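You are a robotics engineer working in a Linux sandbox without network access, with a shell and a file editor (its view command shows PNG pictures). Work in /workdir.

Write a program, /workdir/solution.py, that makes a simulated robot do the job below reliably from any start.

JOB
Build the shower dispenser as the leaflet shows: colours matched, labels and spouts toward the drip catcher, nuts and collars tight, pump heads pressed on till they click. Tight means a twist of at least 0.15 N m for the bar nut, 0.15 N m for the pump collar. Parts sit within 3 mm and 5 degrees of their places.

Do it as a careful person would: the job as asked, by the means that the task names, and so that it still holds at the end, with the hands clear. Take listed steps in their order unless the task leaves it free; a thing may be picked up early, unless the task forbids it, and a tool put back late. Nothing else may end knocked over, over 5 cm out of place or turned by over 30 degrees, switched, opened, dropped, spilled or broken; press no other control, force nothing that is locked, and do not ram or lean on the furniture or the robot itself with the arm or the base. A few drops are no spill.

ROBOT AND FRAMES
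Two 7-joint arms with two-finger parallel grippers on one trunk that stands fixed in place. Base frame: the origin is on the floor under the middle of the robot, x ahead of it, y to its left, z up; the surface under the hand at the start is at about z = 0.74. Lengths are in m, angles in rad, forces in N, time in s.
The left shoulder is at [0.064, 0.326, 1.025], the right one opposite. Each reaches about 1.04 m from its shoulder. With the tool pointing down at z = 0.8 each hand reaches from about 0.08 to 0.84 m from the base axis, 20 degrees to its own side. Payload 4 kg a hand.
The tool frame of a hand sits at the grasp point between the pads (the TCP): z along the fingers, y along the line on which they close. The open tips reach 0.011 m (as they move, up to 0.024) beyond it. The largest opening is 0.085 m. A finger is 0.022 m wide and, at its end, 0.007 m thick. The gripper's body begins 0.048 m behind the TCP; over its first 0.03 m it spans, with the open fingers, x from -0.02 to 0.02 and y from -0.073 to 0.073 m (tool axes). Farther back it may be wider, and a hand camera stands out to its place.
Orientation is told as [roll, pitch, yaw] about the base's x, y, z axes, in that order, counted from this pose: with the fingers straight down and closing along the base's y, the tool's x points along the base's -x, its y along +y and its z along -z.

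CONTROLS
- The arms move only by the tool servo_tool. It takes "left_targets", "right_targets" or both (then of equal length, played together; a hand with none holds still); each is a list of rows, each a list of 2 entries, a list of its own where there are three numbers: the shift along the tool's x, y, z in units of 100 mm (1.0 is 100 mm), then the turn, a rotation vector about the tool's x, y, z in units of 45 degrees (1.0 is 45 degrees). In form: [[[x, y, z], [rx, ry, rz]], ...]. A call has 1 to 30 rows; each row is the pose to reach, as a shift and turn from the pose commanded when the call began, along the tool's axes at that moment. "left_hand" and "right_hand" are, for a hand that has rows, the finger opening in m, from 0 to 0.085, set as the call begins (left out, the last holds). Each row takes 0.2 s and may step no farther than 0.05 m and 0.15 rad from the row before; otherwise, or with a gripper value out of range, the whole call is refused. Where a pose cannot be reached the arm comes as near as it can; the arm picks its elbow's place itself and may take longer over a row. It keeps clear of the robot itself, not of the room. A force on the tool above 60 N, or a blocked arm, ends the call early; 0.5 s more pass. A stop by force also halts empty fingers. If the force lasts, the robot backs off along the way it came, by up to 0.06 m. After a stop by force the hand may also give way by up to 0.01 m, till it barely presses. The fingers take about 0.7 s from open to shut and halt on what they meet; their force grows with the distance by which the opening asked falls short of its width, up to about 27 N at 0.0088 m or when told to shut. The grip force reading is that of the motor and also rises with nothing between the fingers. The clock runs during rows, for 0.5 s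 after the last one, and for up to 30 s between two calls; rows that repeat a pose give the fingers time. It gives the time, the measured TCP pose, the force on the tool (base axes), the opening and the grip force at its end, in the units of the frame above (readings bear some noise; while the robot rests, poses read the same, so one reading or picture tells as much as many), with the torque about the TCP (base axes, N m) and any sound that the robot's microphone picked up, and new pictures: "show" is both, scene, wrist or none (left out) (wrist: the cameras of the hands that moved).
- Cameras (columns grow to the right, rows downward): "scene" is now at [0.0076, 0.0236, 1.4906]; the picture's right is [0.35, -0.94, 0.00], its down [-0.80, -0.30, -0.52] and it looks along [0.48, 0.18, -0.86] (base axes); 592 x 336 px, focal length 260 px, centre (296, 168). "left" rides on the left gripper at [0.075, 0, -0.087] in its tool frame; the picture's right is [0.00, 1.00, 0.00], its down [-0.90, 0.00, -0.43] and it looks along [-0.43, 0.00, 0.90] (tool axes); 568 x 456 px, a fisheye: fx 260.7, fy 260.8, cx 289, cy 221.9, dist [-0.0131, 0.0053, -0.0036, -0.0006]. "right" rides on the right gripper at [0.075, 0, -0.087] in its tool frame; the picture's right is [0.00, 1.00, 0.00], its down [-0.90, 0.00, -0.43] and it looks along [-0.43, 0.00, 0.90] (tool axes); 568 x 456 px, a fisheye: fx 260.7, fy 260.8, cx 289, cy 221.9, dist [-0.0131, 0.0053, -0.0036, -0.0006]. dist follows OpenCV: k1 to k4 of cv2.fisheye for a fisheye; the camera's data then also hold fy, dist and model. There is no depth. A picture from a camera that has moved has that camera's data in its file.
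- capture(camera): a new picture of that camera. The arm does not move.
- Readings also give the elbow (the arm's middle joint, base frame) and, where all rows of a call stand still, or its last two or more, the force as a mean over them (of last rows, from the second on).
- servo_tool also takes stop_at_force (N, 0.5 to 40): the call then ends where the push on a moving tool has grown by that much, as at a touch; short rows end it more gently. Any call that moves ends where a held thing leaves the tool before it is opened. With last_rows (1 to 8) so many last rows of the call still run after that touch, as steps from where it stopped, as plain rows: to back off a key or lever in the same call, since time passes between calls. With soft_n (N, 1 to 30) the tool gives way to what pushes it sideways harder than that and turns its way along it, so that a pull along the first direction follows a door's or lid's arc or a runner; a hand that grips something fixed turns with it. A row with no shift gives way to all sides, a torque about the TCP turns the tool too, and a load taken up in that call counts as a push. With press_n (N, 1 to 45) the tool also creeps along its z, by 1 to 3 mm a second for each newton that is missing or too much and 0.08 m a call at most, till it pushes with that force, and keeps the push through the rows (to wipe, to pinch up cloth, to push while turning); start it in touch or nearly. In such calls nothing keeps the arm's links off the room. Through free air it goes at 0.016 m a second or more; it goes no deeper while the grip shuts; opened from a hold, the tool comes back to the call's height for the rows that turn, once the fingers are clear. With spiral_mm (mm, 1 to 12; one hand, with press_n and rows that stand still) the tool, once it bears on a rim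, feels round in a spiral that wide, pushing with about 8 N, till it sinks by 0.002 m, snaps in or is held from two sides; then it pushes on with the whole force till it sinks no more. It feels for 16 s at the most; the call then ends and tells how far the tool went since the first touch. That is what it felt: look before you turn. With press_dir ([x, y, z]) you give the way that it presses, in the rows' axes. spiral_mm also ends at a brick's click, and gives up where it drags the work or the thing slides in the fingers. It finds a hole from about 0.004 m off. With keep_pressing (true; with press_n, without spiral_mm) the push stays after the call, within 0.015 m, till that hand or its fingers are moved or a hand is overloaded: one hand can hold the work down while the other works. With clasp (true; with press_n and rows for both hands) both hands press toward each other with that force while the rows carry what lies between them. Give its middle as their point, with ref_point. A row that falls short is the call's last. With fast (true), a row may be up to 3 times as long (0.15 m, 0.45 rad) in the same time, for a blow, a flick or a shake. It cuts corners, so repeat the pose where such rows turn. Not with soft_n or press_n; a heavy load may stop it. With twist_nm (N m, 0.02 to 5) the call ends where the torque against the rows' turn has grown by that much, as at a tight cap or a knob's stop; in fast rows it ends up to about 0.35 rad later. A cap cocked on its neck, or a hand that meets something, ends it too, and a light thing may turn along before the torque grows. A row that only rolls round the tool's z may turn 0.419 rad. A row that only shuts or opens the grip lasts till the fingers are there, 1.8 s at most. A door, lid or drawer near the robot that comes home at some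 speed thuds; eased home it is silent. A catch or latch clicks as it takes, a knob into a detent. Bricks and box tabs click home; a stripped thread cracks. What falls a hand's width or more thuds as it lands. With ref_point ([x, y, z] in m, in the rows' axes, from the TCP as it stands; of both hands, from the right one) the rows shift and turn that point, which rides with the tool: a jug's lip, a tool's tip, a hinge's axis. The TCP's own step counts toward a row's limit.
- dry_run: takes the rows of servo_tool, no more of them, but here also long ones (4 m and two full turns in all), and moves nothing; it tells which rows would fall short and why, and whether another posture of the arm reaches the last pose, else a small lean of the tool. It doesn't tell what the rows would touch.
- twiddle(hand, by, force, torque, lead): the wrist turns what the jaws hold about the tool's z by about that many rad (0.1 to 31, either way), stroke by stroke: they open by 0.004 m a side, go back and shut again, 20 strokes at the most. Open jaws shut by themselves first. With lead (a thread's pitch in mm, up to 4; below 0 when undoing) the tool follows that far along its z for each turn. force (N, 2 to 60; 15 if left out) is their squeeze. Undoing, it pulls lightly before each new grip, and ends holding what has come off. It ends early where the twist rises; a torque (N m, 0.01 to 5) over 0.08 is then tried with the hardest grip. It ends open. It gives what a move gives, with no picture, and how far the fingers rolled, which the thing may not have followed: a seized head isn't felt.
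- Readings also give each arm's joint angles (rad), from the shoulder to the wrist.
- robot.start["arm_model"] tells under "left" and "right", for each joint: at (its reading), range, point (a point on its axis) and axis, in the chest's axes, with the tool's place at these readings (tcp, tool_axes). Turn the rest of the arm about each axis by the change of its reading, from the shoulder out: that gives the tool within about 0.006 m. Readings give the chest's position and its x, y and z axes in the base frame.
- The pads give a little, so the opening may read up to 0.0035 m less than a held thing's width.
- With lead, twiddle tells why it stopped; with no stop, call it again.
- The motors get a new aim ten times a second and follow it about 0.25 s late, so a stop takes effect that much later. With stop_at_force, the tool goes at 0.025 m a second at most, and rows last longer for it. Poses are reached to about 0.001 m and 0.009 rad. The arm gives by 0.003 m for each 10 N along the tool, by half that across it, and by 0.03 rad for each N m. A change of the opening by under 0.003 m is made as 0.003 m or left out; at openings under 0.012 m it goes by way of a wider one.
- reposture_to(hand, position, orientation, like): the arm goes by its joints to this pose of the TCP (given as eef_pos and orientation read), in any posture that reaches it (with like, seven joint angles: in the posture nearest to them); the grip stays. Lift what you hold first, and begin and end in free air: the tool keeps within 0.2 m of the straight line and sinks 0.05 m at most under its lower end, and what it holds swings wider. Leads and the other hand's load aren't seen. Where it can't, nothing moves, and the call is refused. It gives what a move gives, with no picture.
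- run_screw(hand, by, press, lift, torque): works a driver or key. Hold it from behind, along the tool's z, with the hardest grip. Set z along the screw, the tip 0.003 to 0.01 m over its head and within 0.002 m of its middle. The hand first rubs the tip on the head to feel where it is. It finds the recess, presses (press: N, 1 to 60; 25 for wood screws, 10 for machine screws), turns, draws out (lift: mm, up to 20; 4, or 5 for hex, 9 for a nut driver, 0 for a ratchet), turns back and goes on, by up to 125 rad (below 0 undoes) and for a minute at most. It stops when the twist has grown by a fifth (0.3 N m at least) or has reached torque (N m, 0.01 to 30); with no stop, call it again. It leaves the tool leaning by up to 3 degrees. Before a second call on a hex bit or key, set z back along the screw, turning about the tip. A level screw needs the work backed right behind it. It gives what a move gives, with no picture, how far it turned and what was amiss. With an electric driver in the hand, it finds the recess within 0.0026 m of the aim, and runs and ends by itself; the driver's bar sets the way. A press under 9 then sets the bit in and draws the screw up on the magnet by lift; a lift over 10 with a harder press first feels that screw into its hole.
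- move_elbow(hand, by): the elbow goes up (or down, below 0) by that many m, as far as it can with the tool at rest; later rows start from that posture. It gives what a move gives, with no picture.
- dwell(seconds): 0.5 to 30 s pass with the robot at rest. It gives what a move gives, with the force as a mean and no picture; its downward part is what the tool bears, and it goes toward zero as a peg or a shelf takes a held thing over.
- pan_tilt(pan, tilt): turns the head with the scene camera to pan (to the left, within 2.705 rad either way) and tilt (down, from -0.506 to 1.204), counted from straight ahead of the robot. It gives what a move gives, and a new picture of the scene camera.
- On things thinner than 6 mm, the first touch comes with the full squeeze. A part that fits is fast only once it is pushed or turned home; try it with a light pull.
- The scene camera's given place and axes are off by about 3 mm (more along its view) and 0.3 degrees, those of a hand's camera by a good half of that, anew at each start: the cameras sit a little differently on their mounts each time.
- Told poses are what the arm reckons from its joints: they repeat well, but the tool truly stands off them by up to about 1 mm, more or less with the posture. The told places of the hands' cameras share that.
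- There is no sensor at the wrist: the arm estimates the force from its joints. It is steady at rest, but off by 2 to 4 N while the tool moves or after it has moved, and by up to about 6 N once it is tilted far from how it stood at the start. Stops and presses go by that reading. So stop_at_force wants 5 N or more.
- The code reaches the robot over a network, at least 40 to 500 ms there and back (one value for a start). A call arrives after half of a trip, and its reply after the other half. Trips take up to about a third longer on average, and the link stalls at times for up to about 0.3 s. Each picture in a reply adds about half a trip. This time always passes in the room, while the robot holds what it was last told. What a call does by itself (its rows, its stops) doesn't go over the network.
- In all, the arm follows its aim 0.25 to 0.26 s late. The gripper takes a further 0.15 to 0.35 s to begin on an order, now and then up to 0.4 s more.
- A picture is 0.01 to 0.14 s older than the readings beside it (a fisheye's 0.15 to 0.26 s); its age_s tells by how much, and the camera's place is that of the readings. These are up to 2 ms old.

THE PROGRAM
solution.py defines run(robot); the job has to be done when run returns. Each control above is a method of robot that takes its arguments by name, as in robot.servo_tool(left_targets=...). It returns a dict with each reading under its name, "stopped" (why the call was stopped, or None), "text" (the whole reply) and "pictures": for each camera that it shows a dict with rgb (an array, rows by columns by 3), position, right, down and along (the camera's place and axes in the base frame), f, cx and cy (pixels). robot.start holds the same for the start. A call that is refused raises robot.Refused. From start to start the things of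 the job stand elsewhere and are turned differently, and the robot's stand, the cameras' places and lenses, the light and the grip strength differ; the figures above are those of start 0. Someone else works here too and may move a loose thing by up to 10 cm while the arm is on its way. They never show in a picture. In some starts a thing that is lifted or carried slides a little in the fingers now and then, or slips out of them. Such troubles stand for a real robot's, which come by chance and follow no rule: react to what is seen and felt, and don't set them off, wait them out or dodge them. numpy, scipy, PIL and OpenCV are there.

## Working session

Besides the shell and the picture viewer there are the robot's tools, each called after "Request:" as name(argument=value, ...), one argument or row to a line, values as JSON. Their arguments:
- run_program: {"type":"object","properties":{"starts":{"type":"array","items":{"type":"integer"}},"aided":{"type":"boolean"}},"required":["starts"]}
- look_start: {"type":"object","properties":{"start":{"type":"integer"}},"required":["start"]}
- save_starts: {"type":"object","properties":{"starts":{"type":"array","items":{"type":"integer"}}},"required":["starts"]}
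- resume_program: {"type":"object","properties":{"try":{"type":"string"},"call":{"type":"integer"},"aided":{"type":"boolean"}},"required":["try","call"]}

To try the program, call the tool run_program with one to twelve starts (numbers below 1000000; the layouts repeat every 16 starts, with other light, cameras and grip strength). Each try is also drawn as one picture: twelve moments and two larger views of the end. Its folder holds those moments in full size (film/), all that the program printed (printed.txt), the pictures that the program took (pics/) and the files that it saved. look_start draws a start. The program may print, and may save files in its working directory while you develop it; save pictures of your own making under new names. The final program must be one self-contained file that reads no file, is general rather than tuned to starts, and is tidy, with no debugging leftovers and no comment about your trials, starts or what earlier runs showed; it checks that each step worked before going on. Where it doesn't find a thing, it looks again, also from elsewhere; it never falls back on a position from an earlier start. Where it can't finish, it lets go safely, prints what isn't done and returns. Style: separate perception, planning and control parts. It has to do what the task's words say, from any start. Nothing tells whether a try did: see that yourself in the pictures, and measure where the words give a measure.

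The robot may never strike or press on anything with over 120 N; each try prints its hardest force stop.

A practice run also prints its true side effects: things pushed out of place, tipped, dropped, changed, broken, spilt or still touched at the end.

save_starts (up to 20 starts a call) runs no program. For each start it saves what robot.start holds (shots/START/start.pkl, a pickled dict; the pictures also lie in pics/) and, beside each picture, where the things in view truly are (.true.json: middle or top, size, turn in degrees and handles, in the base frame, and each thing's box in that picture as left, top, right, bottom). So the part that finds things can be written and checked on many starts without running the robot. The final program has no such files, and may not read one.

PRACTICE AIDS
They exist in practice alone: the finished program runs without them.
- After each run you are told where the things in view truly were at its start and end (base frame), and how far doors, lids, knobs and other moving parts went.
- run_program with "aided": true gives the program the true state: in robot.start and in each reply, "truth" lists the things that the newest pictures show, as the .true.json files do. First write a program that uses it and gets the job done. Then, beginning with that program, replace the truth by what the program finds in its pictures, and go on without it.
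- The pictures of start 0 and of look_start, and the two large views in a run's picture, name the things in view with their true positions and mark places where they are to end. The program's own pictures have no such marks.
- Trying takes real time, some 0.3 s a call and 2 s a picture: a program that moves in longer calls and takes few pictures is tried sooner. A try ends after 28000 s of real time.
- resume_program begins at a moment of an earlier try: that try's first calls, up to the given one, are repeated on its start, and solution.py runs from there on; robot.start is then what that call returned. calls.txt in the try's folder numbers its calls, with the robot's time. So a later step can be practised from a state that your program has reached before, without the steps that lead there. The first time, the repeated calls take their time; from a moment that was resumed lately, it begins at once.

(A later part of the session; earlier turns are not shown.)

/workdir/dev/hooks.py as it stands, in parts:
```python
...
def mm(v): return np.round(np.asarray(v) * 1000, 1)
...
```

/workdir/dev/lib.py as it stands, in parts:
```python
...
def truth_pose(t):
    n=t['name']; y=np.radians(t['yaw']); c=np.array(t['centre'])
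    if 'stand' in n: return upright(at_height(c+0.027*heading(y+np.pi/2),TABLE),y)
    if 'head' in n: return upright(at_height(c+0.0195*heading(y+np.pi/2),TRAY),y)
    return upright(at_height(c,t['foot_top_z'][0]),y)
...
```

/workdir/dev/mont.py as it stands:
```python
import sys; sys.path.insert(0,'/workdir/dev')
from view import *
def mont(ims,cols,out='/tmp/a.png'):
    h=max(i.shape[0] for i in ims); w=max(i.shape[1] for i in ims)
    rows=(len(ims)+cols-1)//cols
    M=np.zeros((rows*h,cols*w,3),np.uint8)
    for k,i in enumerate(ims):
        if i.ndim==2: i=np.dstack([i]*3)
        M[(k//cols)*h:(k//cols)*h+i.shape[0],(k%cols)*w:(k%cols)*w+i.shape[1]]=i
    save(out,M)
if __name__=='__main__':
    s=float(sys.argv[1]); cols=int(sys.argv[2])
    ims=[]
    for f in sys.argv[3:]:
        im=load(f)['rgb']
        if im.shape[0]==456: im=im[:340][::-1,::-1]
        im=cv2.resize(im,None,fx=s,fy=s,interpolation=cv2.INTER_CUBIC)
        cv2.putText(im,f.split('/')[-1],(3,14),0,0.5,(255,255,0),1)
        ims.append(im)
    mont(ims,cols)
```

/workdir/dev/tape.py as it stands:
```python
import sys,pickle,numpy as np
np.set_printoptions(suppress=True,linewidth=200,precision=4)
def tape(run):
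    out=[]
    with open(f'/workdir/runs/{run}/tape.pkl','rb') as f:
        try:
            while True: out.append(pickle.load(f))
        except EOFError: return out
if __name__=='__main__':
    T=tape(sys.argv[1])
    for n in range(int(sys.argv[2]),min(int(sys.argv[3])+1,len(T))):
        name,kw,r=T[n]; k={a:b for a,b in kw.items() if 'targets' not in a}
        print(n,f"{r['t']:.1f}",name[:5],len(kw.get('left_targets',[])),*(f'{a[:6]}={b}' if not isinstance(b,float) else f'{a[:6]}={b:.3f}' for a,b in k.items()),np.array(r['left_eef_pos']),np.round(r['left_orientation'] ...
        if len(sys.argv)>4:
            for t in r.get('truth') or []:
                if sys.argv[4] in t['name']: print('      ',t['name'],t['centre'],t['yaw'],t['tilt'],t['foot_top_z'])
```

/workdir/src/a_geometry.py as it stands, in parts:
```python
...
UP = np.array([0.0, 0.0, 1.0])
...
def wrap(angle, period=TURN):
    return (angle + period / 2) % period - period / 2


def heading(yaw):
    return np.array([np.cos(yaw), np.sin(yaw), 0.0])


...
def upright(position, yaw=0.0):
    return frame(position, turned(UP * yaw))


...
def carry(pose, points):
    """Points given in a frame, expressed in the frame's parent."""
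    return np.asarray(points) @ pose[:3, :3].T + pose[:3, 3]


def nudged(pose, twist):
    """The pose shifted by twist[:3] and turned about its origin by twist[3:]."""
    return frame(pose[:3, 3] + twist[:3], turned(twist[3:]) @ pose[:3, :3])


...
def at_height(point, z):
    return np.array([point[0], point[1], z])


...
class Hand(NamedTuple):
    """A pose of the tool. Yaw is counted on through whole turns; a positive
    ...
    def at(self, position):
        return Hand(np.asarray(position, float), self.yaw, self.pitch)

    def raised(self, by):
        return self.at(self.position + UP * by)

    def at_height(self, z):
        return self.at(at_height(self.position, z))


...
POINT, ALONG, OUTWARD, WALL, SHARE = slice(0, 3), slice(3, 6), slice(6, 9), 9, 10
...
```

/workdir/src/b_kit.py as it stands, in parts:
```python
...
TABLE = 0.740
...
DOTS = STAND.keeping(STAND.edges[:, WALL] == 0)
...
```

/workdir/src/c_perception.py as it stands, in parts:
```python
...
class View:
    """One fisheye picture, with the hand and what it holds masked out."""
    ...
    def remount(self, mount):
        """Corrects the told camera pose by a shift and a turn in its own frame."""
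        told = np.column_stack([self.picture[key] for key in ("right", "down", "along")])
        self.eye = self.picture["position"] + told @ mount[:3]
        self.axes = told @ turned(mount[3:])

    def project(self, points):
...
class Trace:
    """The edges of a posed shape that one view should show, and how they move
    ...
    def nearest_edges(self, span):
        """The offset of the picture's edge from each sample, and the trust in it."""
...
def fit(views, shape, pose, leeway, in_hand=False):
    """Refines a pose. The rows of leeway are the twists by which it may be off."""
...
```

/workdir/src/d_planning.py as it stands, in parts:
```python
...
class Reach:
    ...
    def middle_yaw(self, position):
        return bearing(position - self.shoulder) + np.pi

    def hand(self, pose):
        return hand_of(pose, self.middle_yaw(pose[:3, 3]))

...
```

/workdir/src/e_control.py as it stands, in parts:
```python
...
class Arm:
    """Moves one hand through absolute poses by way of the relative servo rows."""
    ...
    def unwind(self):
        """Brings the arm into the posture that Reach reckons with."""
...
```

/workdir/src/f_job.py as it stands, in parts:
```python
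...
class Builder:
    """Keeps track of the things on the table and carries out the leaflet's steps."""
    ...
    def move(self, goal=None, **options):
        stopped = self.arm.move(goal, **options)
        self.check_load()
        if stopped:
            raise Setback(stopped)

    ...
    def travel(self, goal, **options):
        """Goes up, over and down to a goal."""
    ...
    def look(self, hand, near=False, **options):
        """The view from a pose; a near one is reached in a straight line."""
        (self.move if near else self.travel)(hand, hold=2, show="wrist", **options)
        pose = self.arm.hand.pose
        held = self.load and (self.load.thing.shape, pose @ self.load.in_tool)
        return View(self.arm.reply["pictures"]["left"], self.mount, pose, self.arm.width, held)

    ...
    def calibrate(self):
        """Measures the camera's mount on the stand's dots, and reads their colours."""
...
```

View /tmp/a.png

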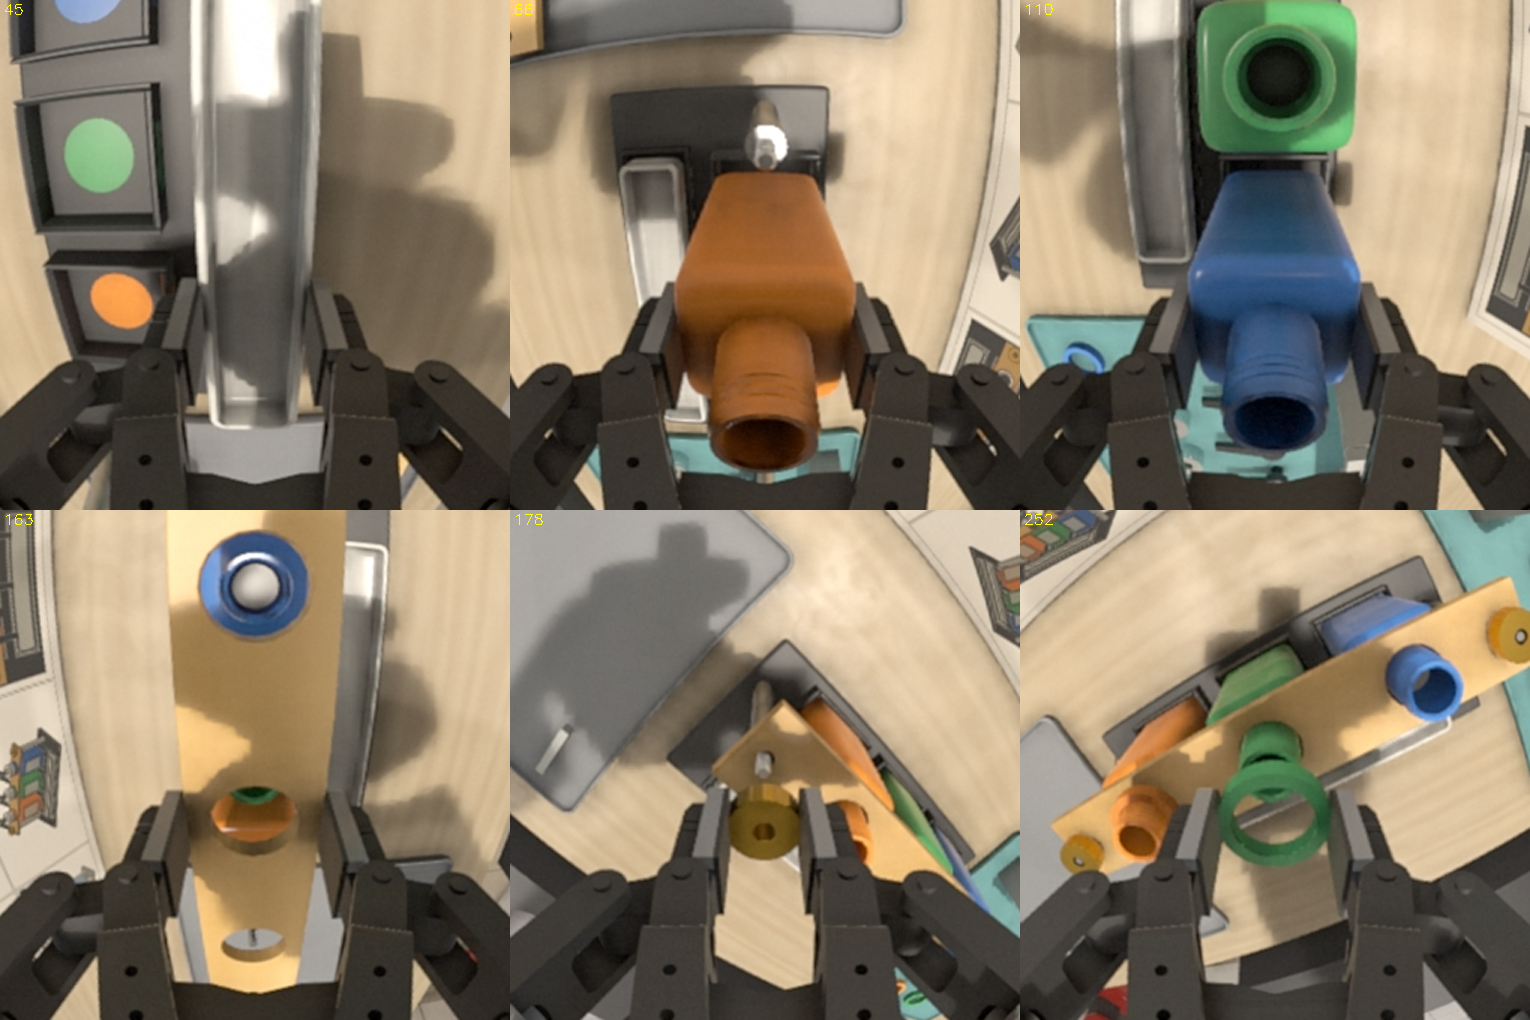

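```bash
cd /workdir && cat > dev/extra.py <<'E'
def _run(robot):
    b=Builder(robot); a=b.arm
    right=Arm(robot,'right'); right.move(right.hand.at_height(1.15)); right.move(right.hand.at((0.25,-0.58,1.15))); a.unwind()
    b.look(Hand(np.array([.42,.3,1.02]),np.pi/2))
    t=[t for t in TAPE.truth if 'stand' in t['name']][0]; y=np.radians(t['yaw']); c=at_height(np.array(t['centre'])+0.027*heading(y+np.pi/2),TABLE)
    b.stand.pose=upright(c,y); mid=b.reach.middle_yaw(c); y0=mid+wrap(y+np.pi/4-mid+np.pi/4,np.pi/2)-np.pi/4-np.pi/2
    b.travel(Hand(at_height(c,.95),y0))
    for z,ks in ((.95,range(4)),(.81,range(3,-1,-1))):
        for k in ks: b.look(Hand(at_height(c,z),y0+k*np.pi/2),near=True)
    b.move(Hand(at_height(c,.95),y0))
    ya=mid+wrap(y+np.pi/2-mid,np.pi)
    for d in (-.08,.08): b.look(Hand(at_height(c+d*heading(y)-.06*heading(ya+np.pi),.91),ya))
    rng=np.random.default_rng(1); out=[]
    for k in range(18):
        p=np.array([rng.uniform(.38,.58),rng.uniform(.05,.4),.92]); h=Hand(p,b.reach.middle_yaw(p)+rng.uniform(-1.3,1.3)); e=[]
        a.move(h.at(p+rng.normal(0,.0007,3)+UP*.035)); a.move(h.raised(.012)); e.append(a.hand.position-p); c=np.zeros(3); gain=(0,1,.7)[k%3]
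        for dz in (.009,.006,.003):
            c=c-gain*e[-1]*(1,1,0); a.move(h.at(p+c+UP*dz),step=.0025); e.append(a.hand.position-p)
        a.move(h.at(p+c-UP*.005),step=.0025,stop_at_force=6); e.append(a.hand.position-p); out.append(np.hypot(*np.array(e)[:,:2].T))
    out=np.array(out)
    for g in range(3): print(g,mm(np.sqrt((out[g::3]**2).mean(0))*10)/10,mm(out[g::3].max(0)))
E
dev/build
```

```text
(no output)
```

Request:
run_program(
  starts=[4,1],
  aided=true,
)

```text
start 4: the program ran to its end; ended at 184 s after 123 calls; force stops 0; side effects: none; picture: runs/021_start4/film.png
truly, at the start (base frame, m): dispenser stand middle [0.461, 0.215, 0.804], turned -91.0 degrees; drip catcher middle [0.415, 0.52, 0.753], turned -90.0 degrees; locking bar middle [0.34, 0.52, 0.76], turned -90.0 degrees; shampoo flask middle [0.505, 0.435, 0.808], turned -90.0 degrees; marker ring middle [0.328, -0.062, 0.748], turned -87.0 degrees; pump core middle [0.544, -0.011, 0.812], turned -87.0 degrees; conditioner flask middle [0.505, 0.605, 0.808], turned -90.0 degrees; marker ring middle [0.332, -0.127, 0.748], turned -87.0 degrees; pump core middle [0.548, -0.081, 0.812], turned -87.0 degrees; shower gel flask middle [0.505, 0.52, 0.808], turned -90.0 degrees; marker ring middle [0.325, 0.003, 0.748], turned -87.0 degrees; pump core middle [0.551, -0.151, 0.812], turned -87.0 degrees; bar nut middle [0.335, -0.19, 0.75], turned -87.0 degrees; bar nut middle [0.4, -0.187, 0.75], turned -87.0 degrees; pump collar middle [0.39, 0.006, 0.753], turned -87.0 degrees; pump head middle [0.459, -0.023, 0.755], turned -87.0 degrees
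truly, at the end (base frame, m): dispenser stand middle [0.461, 0.215, 0.804], turned -91.0 degrees; drip catcher middle [0.415, 0.52, 0.753], turned -90.0 degrees; locking bar middle [0.34, 0.52, 0.76], turned -90.0 degrees; shampoo flask middle [0.505, 0.435, 0.808], turned -90.0 degrees; marker ring middle [0.328, -0.062, 0.748], turned -87.0 degrees; pump core middle [0.544, -0.011, 0.812], turned -87.0 degrees; conditioner flask middle [0.505, 0.605, 0.808], turned -90.0 degrees; marker ring middle [0.332, -0.127, 0.748], turned -87.0 degrees; pump core middle [0.548, -0.081, 0.812], turned -87.0 degrees; shower gel flask middle [0.505, 0.52, 0.808], turned -90.0 degrees; marker ring middle [0.325, 0.003, 0.748], turned -87.0 degrees; pump core middle [0.551, -0.151, 0.812], turned -87.0 degrees; bar nut middle [0.335, -0.19, 0.75], turned -87.0 degrees; bar nut middle [0.4, -0.187, 0.75], turned -87.0 degrees; pump collar middle [0.39, 0.006, 0.753], turned -87.0 degrees; pump head middle [0.459, -0.023, 0.755], turned -87.0 degrees
0 [0.38 0.38 0.42 0.35 0.3 ] [0.6 0.7 0.6 0.6 0.5]
1 [0.6  0.59 0.6  0.61 0.64] [1.  0.8 1.2 1.1 1. ]
2 [0.47 0.69 0.47 0.33 0.48] [0.6 1.  0.6 0.5 0.8]
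[123 184s] END cpu 2

start 1: the program ran to its end; ended at 197 s after 124 calls; force stops 0; side effects: none; picture: runs/021_start1/film.png
truly, at the start (base frame, m): dispenser stand middle [0.45, 0.269, 0.804], turned -23.0 degrees; drip catcher middle [0.419, 0.622, 0.753], turned -88.0 degrees; locking bar middle [0.344, 0.619, 0.76], turned -88.0 degrees; shampoo flask middle [0.512, 0.54, 0.808], turned -88.0 degrees; marker ring middle [0.327, 0.03, 0.748], turned -90.0 degrees; pump core middle [0.545, 0.07, 0.812], turned -90.0 degrees; conditioner flask middle [0.506, 0.71, 0.808], turned -88.0 degrees; marker ring middle [0.327, -0.035, 0.748], turned -90.0 degrees; pump core middle [0.545, 0.0, 0.812], turned -90.0 degrees; shower gel flask middle [0.509, 0.625, 0.808], turned -88.0 degrees; marker ring middle [0.327, 0.095, 0.748], turned -90.0 degrees; pump core middle [0.545, -0.07, 0.812], turned -90.0 degrees; bar nut middle [0.327, -0.098, 0.75], turned -90.0 degrees; bar nut middle [0.392, -0.098, 0.75], turned -90.0 degrees; pump collar middle [0.392, 0.095, 0.753], turned -90.0 degrees; pump head middle [0.46, 0.062, 0.755], turned -90.0 degrees
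truly, at the end (base frame, m): dispenser stand middle [0.45, 0.269, 0.804], turned -23.0 degrees; drip catcher middle [0.419, 0.622, 0.753], turned -88.0 degrees; locking bar middle [0.344, 0.619, 0.76], turned -88.0 degrees; shampoo flask middle [0.512, 0.54, 0.808], turned -88.0 degrees; marker ring middle [0.327, 0.03, 0.748], turned -90.0 degrees; pump core middle [0.545, 0.07, 0.812], turned -90.0 degrees; conditioner flask middle [0.506, 0.71, 0.808], turned -88.0 degrees; marker ring middle [0.327, -0.035, 0.748], turned -90.0 degrees; pump core middle [0.545, 0.0, 0.812], turned -90.0 degrees; shower gel flask middle [0.509, 0.625, 0.808], turned -88.0 degrees; marker ring middle [0.327, 0.095, 0.748], turned -90.0 degrees; pump core middle [0.545, -0.07, 0.812], turned -90.0 degrees; bar nut middle [0.327, -0.098, 0.75], turned -90.0 degrees; bar nut middle [0.392, -0.098, 0.75], turned -90.0 degrees; pump collar middle [0.392, 0.095, 0.753], turned -90.0 degrees; pump head middle [0.46, 0.062, 0.755], turned -90.0 degrees
0 [0.75 0.5  0.56 0.58 0.41] [1.3 0.7 0.9 0.8 0.6]
1 [0.4  0.69 0.46 0.64 0.45] [0.7 1.  0.7 0.9 0.7]
2 [0.45 0.64 0.66 0.54 0.54] [0.6 1.2 1.1 0.8 1. ]
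[124 197s] END cpu 2
```

```bash
cd /workdir && rm dev/extra.py; cat >> dev/lib.py <<'E'
from tape import tape
def hand_at(r):
    a,b,c=r['left_orientation']; return Hand(np.array(r['left_eef_pos']),c,b,a)
def tview(T,n,mount=np.zeros(6),held=None):
    r=T[n][2]; p=r['pictures']['left']; h=hand_at(r).pose
    return View(dict(p,rgb=cv2.imdecode(p['png'],1)),mount,h,r['left_grip_width'],held and (held[0],h@held[1]))
def mm(v): return np.round(np.asarray(v)*1000,1)
E
cat > /tmp/t8.py <<'E'
from lib import *
def cal2(groups,pose):
    marks=[]
    for g,views in enumerate(groups):
      for view in views:
        view.remount(np.zeros(6))
        own=fit([view],DOTS,pose,np.diag([0.008,0.008,0.005,0,0,0.03])[[0,1,2,5]]); tr=Trace(view,DOTS,own.pose); o,t=tr.nearest_edges(2.0)
        marks.append((g,tr,tr.pixels+o[:,None]*tr.across,np.sqrt(tr.weights*t)))
    def misfit(x):
        e=[x[:6]/.002,x[10:]/np.tile([.0005,.0005,.0003,.002,.002],len(groups))]
        for g,tr,px,t in marks:
            tr.view.remount(x[:6]); r=tr.edges[:,POINT]+x[9]*tr.edges[:,OUTWARD]; own=np.r_[x[10+5*g:15+5*g],0]
            m=tr.view.project(carry(nudged(pose,np.array([x[6],x[7],0,0,0,x[8]])+own),r)); e.append(t*np.sum((m-px)*tr.across,1)/.5)
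        return np.concatenate(e)
    f=least_squares(misfit,np.zeros(10+5*len(groups)),loss='soft_l1',x_scale=.001); C=np.linalg.inv(f.jac.T@f.jac)
    print('  ',mm(f.x[:6]),'+-',mm(np.sqrt(np.diag(C))[:6]),'res',np.median(np.abs(f.fun)).round(2),mm(f.x[6:10]),mm(f.x[10:]).tolist()); return f.x[:6]
for run in ('021_start4','021_start1'):
    T=tape(run); N=[n for n in range(1,len(T)) if T[n][2]['pictures']]; V=[tview(T,n) for n in N]
    st=[truth_pose(t) for t in T[N[0]][2]['truth'] if 'stand' in t['name']][0]; print(run,[np.round(T[n][2]['left_joint angles'][:3],2).tolist() for n in N[1:9]])
    print('  ',mm(calibrate(V[1:],st)[0]))
    m=cal2([V[1:5],V[5:9]],st); m=cal2([V[1:5],V[5:9],V[9:11]],st); cal2([V[1:5]+V[9:11],V[5:9]],st); cal2([V[1:5:2],V[5:9:2],V[9:11]],st);cal2([V[2:5:2],V[6:9:2],V[9:11]],st)
T=tape('020_start4'); V=[tview(T,n) for n in (13,16,20,22,25,29)]; st=[truth_pose(t) for t in T[13][2]['truth'] if 'stand' in t['name']][0]; print(mm(calibrate(V,st)[0]))
E
dev/py /tmp/t8.py
```

```text
021_start4 [[-0.03, 0.45, -0.42], [0.21, 0.42, -0.07], [0.46, 0.41, 0.28], [0.72, 0.46, 0.68], [0.63, 0.68, 0.55], [0.35, 0.63, 0.13], [0.06, 0.65, -0.3], [-0.21, 0.77, -0.74]]
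   [-0.3  0.3  0.6 -3.5  2.  -1.4]
   [-0.2  0.4  0.6 -3.4  1.7  0.4] +- [0.2 0.1 0.2 0.4 1.  1.9] res 0.18 [-0.3 -1.   0.9  0. ] [0.1, 0.1, -0.1, 0.4, 0.0, -0.1, -0.1, 0.1, 0.9, 0.3]
   [-0.3  0.4  0.6 -3.3  2.1 -0.7] +- [0.1 0.1 0.2 0.4 0.4 0.5] res 0.16 [-0.4 -1.1  2.2  0. ] [0.1, 0.2, -0.1, 0.4, 0.1, -0.0, -0.0, 0.1, 0.9, 0.4, -0.1, -0.1, -0.0, -1.7, 0.0]
   [-0.3  0.4  0.5 -3.1  2.1 -1.8] +- [0.1 0.1 0.2 0.3 0.4 0.4] res 0.2 [-0.3 -1.1  3.3  0. ] [0.0, 0.1, -0.1, -0.4, 0.1, -0.0, -0.1, 0.1, 0.9, 0.4]
   [-0.1  0.4  0.6 -2.9  1.6 -0.8] +- [0.1 0.1 0.2 0.5 0.4 0.5] res 0.12 [-0.3 -1.1  2.4  0. ] [0.1, 0.2, 0.0, 0.4, -0.0, -0.0, 0.0, 0.1, 0.6, 0.3, -0.1, -0.2, -0.1, -1.3, -0.0]
   [-0.4  0.3  0.5 -3.9  2.3 -0.6] +- [0.1 0.2 0.2 0.6 0.5 0.5] res 0.13 [-0.4 -1.1  2.2 -0. ] [0.1, 0.2, -0.1, 0.3, 0.1, 0.0, -0.1, 0.2, 0.6, 0.1, -0.1, -0.1, -0.0, -2.0, 0.0]
021_start1 [[-0.72, 0.71, -1.34], [-0.55, 0.48, -0.91], [-0.28, 0.37, -0.5], [-0.02, 0.33, -0.14], [0.0, 0.57, -0.12], [-0.3, 0.65, -0.56], [-0.53, 0.81, -0.96], [-0.64, 1.02, -1.27]]
   [-1.2 -1.3 -0.3 -2.6  3.7 -1.4]
   [-1.3 -1.2 -0.4 -2.2  3.5  0.7] +- [0.2 0.1 0.2 0.4 1.1 2.2] res 0.21 [ 1.1 -0.5  1.4 -0. ] [-0.1, -0.1, -0.1, 0.2, 0.3, 0.1, 0.1, 0.1, -0.0, -1.9]
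   [-1.3 -1.2 -0.4 -2.2  4.  -0.6] +- [0.1 0.1 0.2 0.4 0.4 0.5] res 0.18 [ 1.1 -0.6  3.1 -0. ] [-0.1, -0.1, -0.2, 0.1, 0.3, 0.0, 0.1, 0.0, 0.0, -1.9, 0.1, -0.1, 0.1, -0.8, -5.1]
   [-1.3 -1.2 -0.3 -2.5  3.9 -1.1] +- [0.1 0.1 0.2 0.4 0.4 0.4] res 0.21 [ 1.1 -0.5  3.4 -0. ] [-0.0, -0.1, -0.0, -0.6, -1.9, 0.0, 0.1, 0.0, 0.0, -1.9]
   [-1.6 -1.1 -0.3 -2.1  4.7 -0.3] +- [0.1 0.1 0.2 0.6 0.5 0.5] res 0.13 [ 1.2 -0.5  3.1 -0.1] [-0.1, -0.1, -0.2, -0.1, 0.0, 0.2, 0.2, 0.1, -0.4, -1.2, -0.1, -0.1, 0.1, -0.9, -6.4]
   [-1.  -1.4 -0.3 -2.8  2.8 -1. ] +- [0.1 0.1 0.2 0.5 0.5 0.5] res 0.13 [ 1.  -0.6  3.5 -0. ] [0.0, -0.1, -0.1, 0.3, 0.3, -0.2, 0.1, 0.1, 0.5, -1.2, 0.2, -0.0, -0.0, -0.8, -3.4]
[-0.4  0.8  0.8 -1.1  3.2 -3.2]
```

```bash
cd /workdir; ls; wc -l src/*; cat src/a_geometry.py src/b_kit.py
```

```text
dev
exp
pics
runs
shots
solution.py
src
start0
tab.py
  242 src/a_geometry.py
  148 src/b_kit.py
  371 src/c_perception.py
  190 src/d_planning.py
  130 src/e_control.py
  357 src/f_job.py
 1438 total
"""Builds the shower dispenser with the left arm, guided by its hand camera.

Sections: geometry, the kit, perception, planning, control, the job.
Lengths are in m, angles in rad, forces in N; poses are 4 x 4 matrices.
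"""
from dataclasses import dataclass
from functools import lru_cache
from itertools import product
from typing import NamedTuple

import cv2
import numpy as np
from scipy.fft import fft2, ifft2
from scipy.optimize import least_squares
from scipy.spatial.transform import Rotation

# =============================================================================
# Geometry
# =============================================================================

UP = np.array([0.0, 0.0, 1.0])
FINGERS_DOWN = np.diag([-1.0, 1.0, -1.0])
TURN = 2 * np.pi


def wrap(angle, period=TURN):
    return (angle + period / 2) % period - period / 2


def heading(yaw):
    return np.array([np.cos(yaw), np.sin(yaw), 0.0])


def bearing(vector):
    return np.arctan2(vector[1], vector[0])


def turned(rotation_vector):
    return Rotation.from_rotvec(rotation_vector).as_matrix()


def turn_of(matrix):
    return Rotation.from_matrix(matrix).as_rotvec()


def frame(position=(0, 0, 0), axes=np.eye(3)):
    pose = np.eye(4)
    pose[:3, :3], pose[:3, 3] = axes, position
    return pose


def upright(position, yaw=0.0):
    return frame(position, turned(UP * yaw))


def inverse(pose):
    return np.linalg.inv(pose)


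def carry(pose, points):
    """Points given in a frame, expressed in the frame's parent."""
    return np.asarray(points) @ pose[:3, :3].T + pose[:3, 3]


def nudged(pose, twist):
    """The pose shifted by twist[:3] and turned about its origin by twist[3:]."""
    return frame(pose[:3, 3] + twist[:3], turned(twist[3:]) @ pose[:3, :3])


def yaw_of(pose):
    return bearing(pose[:3, 0])


def tilt_of(pose):
    return np.arccos(np.clip(pose[2, 2], -1, 1))


def at_height(point, z):
    return np.array([point[0], point[1], z])


def spacing(a, b):
    """Horizontal distance between two points."""
    return np.hypot(a[0] - b[0], a[1] - b[1])


class Hand(NamedTuple):
    """A pose of the tool. Yaw is counted on through whole turns; a positive
    pitch leans the wrist away from the camera's side, about the closing axis."""
    position: np.ndarray
    yaw: float
    pitch: float = 0.0
    roll: float = 0.0

    @property
    def pose(self):
        axes = Rotation.from_euler("xyz", [self.roll, self.pitch, self.yaw]).as_matrix()
        return frame(self.position, axes @ FINGERS_DOWN)

    def at(self, position):
        return Hand(np.asarray(position, float), self.yaw, self.pitch)

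    def raised(self, by):
        return self.at(self.position + UP * by)

    def at_height(self, z):
        return self.at(at_height(self.position, z))


def hand_of(pose, yaw_near):
    roll, pitch, yaw = Rotation.from_matrix(pose[:3, :3] @ FINGERS_DOWN).as_euler("xyz")
    return Hand(pose[:3, 3], yaw_near + wrap(yaw - yaw_near), pitch, roll)


class Block(NamedTuple):
    """An upright prism with a rounded rectangle for its outline."""
    length: float
    width: float
    bottom: float
    top: float
    corner: float = 0.0
    x: float = 0.0
    y: float = 0.0
    holes: tuple = ()       # (offset along x, radius) of round holes through it
    sharp: bool = True      # whether its edges show well in a picture

    def shifted(self, by):
        return self._replace(x=self.x + by[0], y=self.y + by[1],
                             bottom=self.bottom + by[2], top=self.top + by[2])

    def margin(self, points):
        """How far outside the outline the points lie, seen from above."""
        x, y = points[..., 0] - self.x, points[..., 1] - self.y
        a = np.abs(x) - self.length / 2 + self.corner
        b = np.abs(y) - self.width / 2 + self.corner
        side = (np.hypot(np.maximum(a, 0), np.maximum(b, 0))
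                + np.minimum(np.maximum(a, b), 0) - self.corner)
        for offset, radius in self.holes:
            side = np.maximum(side, radius - np.hypot(x - offset, y))
        return side

    def skin(self, pitch=0.006):
        """Points spread over the block's surface."""
        sizes = np.array([self.length, self.width, self.top - self.bottom])
        axes = [np.linspace(-size / 2, size / 2, 2 + int(size / pitch)) for size in sizes]
        grid = np.stack(np.meshgrid(*axes), -1).reshape(-1, 3)
        points = grid + (self.x, self.y, (self.bottom + self.top) / 2)
        margin = self.margin(points)
        outer = (margin > -pitch) | np.isclose(np.abs(grid[:, 2]), sizes[2] / 2)
        return points[outer & (margin < 0.001)]

    def corners(self):
        """Points whose hull is the block, with round corners as polygons."""
        angles = (np.arange(16) + 0.5) * TURN / 16
        c, s = np.cos(angles), np.sin(angles)
        x = self.x + np.sign(c) * (self.length / 2 - self.corner) + c * self.corner
        y = self.y + np.sign(s) * (self.width / 2 - self.corner) + s * self.corner
        return np.unique([(a, b, z) for a, b in zip(x, y) for z in (self.bottom, self.top)], axis=0)

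    def rim(self):
        """Edge samples round the top face and its holes."""
        a, b = self.length / 2 - self.corner, self.width / 2 - self.corner
        wall, pieces = self.top - self.bottom, []
        for k, (sx, sy) in enumerate(((1, 1), (-1, 1), (-1, -1), (1, -1))):
            centre = np.array([self.x + sx * a, self.y + sy * b, self.top])
            start = centre + self.corner * heading((k + 1) * TURN / 4)
            side = 2 * (b if k % 2 else a) * heading((k + 2) * TURN / 4)
            pieces += [arc(centre, self.corner, wall, k * TURN / 4, TURN / 4),
                       segment(start, start + side, wall)]
        for offset, radius in self.holes:
            hole = arc([self.x + offset, self.y, self.top], radius, wall)
            hole[:, OUTWARD] *= -1
            pieces.append(hole)
        return np.vstack(pieces)


def disc(radius, bottom, top, bore=0.0, **more):
    return Block(2 * radius, 2 * radius, bottom, top, radius,
                 holes=((0.0, bore),) if bore else (), **more)


# An edge sample is a row: its point, the edge's direction, the direction away
# from the material, the height of the wall under it, the length it stands for.
POINT, ALONG, OUTWARD, WALL, SHARE = slice(0, 3), slice(3, 6), slice(6, 9), 9, 10


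def arc(centre, radius, wall, start=0.0, sweep=TURN):
    count = int(np.ceil(radius * sweep / 0.0015))
    angles = start + (np.arange(count) + 0.5) * sweep / max(count, 1)
    rows = [[*(centre + radius * heading(a)), *heading(a + TURN / 4), *heading(a),
             wall, radius * sweep / count] for a in angles]
    return np.reshape(rows, (-1, 11))


def segment(start, end, wall):
    """A straight edge with the material on its left."""
    run = np.subtract(end, start)
    length = np.linalg.norm(run)
    count = int(np.ceil(length / (0.002 if length < 0.06 else 0.004) - 1e-6))
    rows = [[*(start + run * (k + 0.5) / count), *run / length,
             *heading(bearing(run) - TURN / 4), wall, length / count] for k in range(count)]
    return np.reshape(rows, (-1, 11))


class Shape:
    """A rigid body: blocks for its bulk, edge samples for its look."""

    def __init__(self, blocks, edges=(), period=TURN):
        self.blocks = list(blocks)
        self.period = period    # the turn after which it looks the same; 0 if round
        self.top = max(block.top for block in self.blocks)
        self.hull = np.vstack([block.corners() for block in self.blocks])
        self.radius = np.hypot(*self.hull[:, :2].T).max()
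        self.drawn = list(edges)
        self.edges = np.vstack([np.zeros((0, 11)), *self.drawn,
                                *(block.rim() for block in self.blocks if block.sharp)])

    def with_parts(self, parts):
        """This shape together with others, given as (shape, offset)."""
        blocks, edges = list(self.blocks), list(self.drawn)
        for shape, offset in parts:
            blocks += [block.shifted(offset) for block in shape.blocks]
            edges += [rows + np.r_[offset, np.zeros(8)] for rows in shape.drawn]
        return Shape(blocks, edges, self.period)

    def keeping(self, chosen):
        """The same bulk with only the chosen edge samples."""
        return Shape([block._replace(sharp=False) for block in self.blocks],
                     [self.edges[chosen]], self.period)

    def shows(self, points, eye):
        """Which points of its surface the shape leaves in sight of an eye above."""
        rays = (eye - points) / np.maximum(eye[2] - points[:, 2:], 0.001)
        shown = np.ones(len(points), bool)
        for block in self.blocks:
            low = np.maximum(block.bottom - points[:, 2], 0.0005)
            high = block.top - points[:, 2]
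            under = np.flatnonzero(shown & (high > low))
            rises = np.linspace(low[under], high[under], 2 + int((block.top - block.bottom) / 0.008))
            on_the_way = points[under] + rises[..., None] * rays[under]
            shown[under] = block.margin(on_the_way).min(axis=0) > -0.0002
        return shown


# =============================================================================
# The kit. Each shape has its origin at the middle of its foot, its length
# along x and its front (label, spout, the stand's catcher side) toward -y.
# =============================================================================

TABLE = 0.740
TRAY = TABLE + 0.004
POCKETS = (-0.072, 0.0, 0.072)
POSTS = (-0.122, 0.122)
RACK_HOLES = tuple((x, 0, 0.004) for x in (-0.070, 0.0, 0.070))

STAND = Shape([Block(0.2735, 0.1255, 0, 0.0105, 0.004, y=-0.027),
               Block(0.204, 0.060, 0.012, 0.025, sharp=False,
                     holes=tuple((x, 0.026) for x in POCKETS)),
               *(disc(0.006, 0.012, 0.109, x=x, sharp=False) for x in POSTS),
               *(disc(0.003, 0.109, 0.129, x=x) for x in POSTS)],
              [arc([x, 0, 0.0123], 0.016, 0) for x in POCKETS])
DOTS = STAND.keeping(STAND.edges[:, WALL] == 0)
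RACK = Shape([Block(0.210, 0.032, 0.099, 0.103),
              *(Block(0.006, 0.032, 0, 0.099, x=x, sharp=False) for x in (-0.102, 0.102))],
             period=np.pi)
CATCHER = Shape([Block(0.200, 0.034, 0, 0.018, 0.005)], period=np.pi)
FLASK = Shape([Block(0.050, 0.050, 0, 0.089, 0.008),
               Block(0.040, 0.040, 0.089, 0.096, 0.008, sharp=False),
               disc(0.012, 0.096, 0.128, 0.0094)], period=TURN / 4)
BAR = Shape([Block(0.2675, 0.044, 0, 0.008, 0.001,
                   holes=(*((x, 0.0142) for x in POCKETS), *((x, 0.0037) for x in POSTS)))],
            period=np.pi)
NUT = Shape([disc(0.0121, 0, 0.013, 0.0033)], period=0)
RING = Shape([disc(0.0186, 0, 0.008, 0.0135)], period=0)
CORE = Shape([disc(0.0025, 0, 0.068, sharp=False), disc(0.0077, 0.068, 0.100, sharp=False),
              disc(0.0125, 0.100, 0.1015), disc(0.0066, 0.1015, 0.116),
              disc(0.0033, 0.116, 0.129)], period=0)
COLLAR = Shape([disc(0.0167, 0, 0.018, 0.0073)], period=0)
HEAD = Shape([disc(0.0065, 0, 0.012, sharp=False), disc(0.0123, 0.012, 0.0232),
              Block(0.008, 0.042, 0.014, 0.0195, y=-0.031, sharp=False)],
             [segment([-0.0060, -0.0125, 0.0228], [-0.0040, -0.0518, 0.0198], 0.007),
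              segment([-0.0040, -0.0518, 0.0198], [0.0040, -0.0518, 0.0198], 0.006),
              segment([0.0040, -0.0518, 0.0198], [0.0060, -0.0125, 0.0228], 0.007)])

FULL_RACK = RACK.with_parts([(CORE, hole) for hole in RACK_HOLES])
COLOURS = ("orange", "green", "blue")       # in the order of their strongest channel


class Kind(NamedTuple):
    """How parts of one kind are found, held and fitted."""
    name: str
    shape: Shape
    rests: tuple            # the poses in which it may lie, but for its place and yaw
    span: float             # its width between the pads
    tips: float             # the height over its foot down to which the fingers go
    grips: tuple            # the yaws of the hand, relative to it, that suit it
    seatings: int           # how many ways round it fits its seat
    entry: float            # the height over its seat at which it may first touch
    guide: float = None     # over this height, the stand's edges at the seat guide it
    drive: float = 0.0      # the last stretch, by which it is screwed or pressed on
    lead: float = 0.0       # its thread's pitch
    paint: tuple = None     # the radius and height at which its colour shows
    stations: tuple = (0,)  # where along its length it may be held


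def resting(*heights, tilt=0.0):
    return tuple(frame((0, 0, z), turned([tilt, 0, 0])) for z in heights)


ACROSS, ANY_YAW = (0, np.pi), tuple(np.arange(24) * TURN / 24)
CATCHERS = Kind("drip catcher", CATCHER, resting(TRAY), 0.034, 0.009, ACROSS, 2, 0.008,
                stations=(0, -0.021, 0.021, -0.042, 0.042))
FLASKS = Kind("flask", FLASK, resting(TRAY), 0.050, 0.071, ANY_YAW[::6], 1, 0.013, guide=0.0,
              paint=(0.019, 0.092))
BARS = Kind("bar", BAR, resting(TRAY + 0.012, TRAY), 0.044, 0.0007, ACROSS, 2, 0.031,
            stations=(0, -0.036, 0.036))
NUTS = Kind("nut", NUT, resting(TRAY), 0.024, 0.0015, ANY_YAW, 24, 0.012, guide=0.11,
            drive=0.006, lead=0.001)
RINGS = Kind("ring", RING, resting(TRAY), 0.037, 0.0012, ANY_YAW, 24, 0.023, guide=0.13,
             paint=(0.016, 0.008))
CORES = Kind("pump core", CORE, resting(TRAY + 0.004), 0.013, 0.104, ANY_YAW, 24, 0.100, guide=0.13)
COLLARS = Kind("collar", COLLAR, resting(TRAY), 0.033, 0.0035, ANY_YAW, 24, 0.042, guide=0.13,
               drive=0.006, lead=0.002)
HEADS = Kind("pump head", HEAD, resting(TRAY, tilt=0.05) + resting(TRAY + 0.002, tilt=0.3),
             0.0246, 0.0105, (TURN / 4, -TURN / 4), 1, 0.012, guide=0.15, drive=0.006)
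STANDS = Kind("stand", STAND, resting(TABLE), 0.0, 0.0, (), 0, 0.0)
RACKS = Kind("rack of pump cores", FULL_RACK, resting(TRAY), 0.0, 0.0, (), 0, 0.0)


@dataclass(eq=False)
class Thing:
    """One thing on the table, and where it was last seen."""
    kind: Kind
    colour: str = None
    pose: np.ndarray = None
    shape: Shape = None

    def __post_init__(self):
        self.shape = self.shape or self.kind.shape

    @property
    def position(self):
        return self.pose[:3, 3]


class Step(NamedTuple):
    kind: Kind
    seat: tuple             # where its foot ends, in the stand's frame
    colour: str = None

    def __str__(self):
        place = {-1: "left", 0: "middle", 1: "right"}[np.sign(self.seat[0])]
        return f"{self.colour or place} {self.kind.name}"


def leaflet(dot_colours):
    """The leaflet's steps in their order, given the colours of the stand's dots."""
    columns = list(zip(POCKETS, dot_colours))
    return [Step(CATCHERS, (0, -0.064, 0.012)),
            *(Step(FLASKS, (x, 0, 0.012), colour) for x, colour in columns),
            Step(BARS, (0, 0, 0.109)),
            *(Step(NUTS, (x, 0, 0.117)) for x in POSTS),
            *(Step(RINGS, (x, 0, 0.117), colour) for x, colour in columns),
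            *(Step(CORES, (x, 0, 0.040)) for x in POCKETS),
            *(Step(COLLARS, (x, 0, 0.127)) for x in POCKETS),
            *(Step(HEADS, (x, 0, 0.157)) for x in POCKETS)]


CAMERA = np.array([0.075, 0.0, -0.087])     # in the tool frame


def tip_reach(opening):
    """How far the fingertips stand beyond the TCP; the fingers swing on links."""
    link = 0.05715
    return 0.011 + np.sqrt(link ** 2 - (opening / 2 - 0.0056) ** 2) - 0.766 * link


def hand_blocks(opening):
    """The gripper and its camera, in the tool frame."""
    tip, half, knuckle = tip_reach(opening), opening / 2, 0.069 - (0.085 - opening) ** 2
    blocks = [Block(0.040, 0.070, -0.100, -0.048), disc(0.040, -0.300, -0.098),
              Block(0.022, 0.040, -0.120, -0.080, x=-0.048),
              Block(0.060, 0.028, -0.125, -0.080, x=0.068),
              Block(0.050, 0.094, -0.170, -0.130, x=0.055)]
    for side in (-1, 1):
        blocks += [Block(0.022, 0.008, tip - 0.038, tip, y=side * (half + 0.004)),
                   Block(0.039, 0.031, tip - 0.062, tip - 0.038, y=side * (half + 0.0155))]
        for outer, back in zip(np.linspace(half + 0.031, knuckle, 4)[1:], (0.053, 0.067, 0.082)):
            blocks.append(Block(0.027, 0.030, -0.092, tip - back, y=side * (outer - 0.015)))
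    return blocks
```

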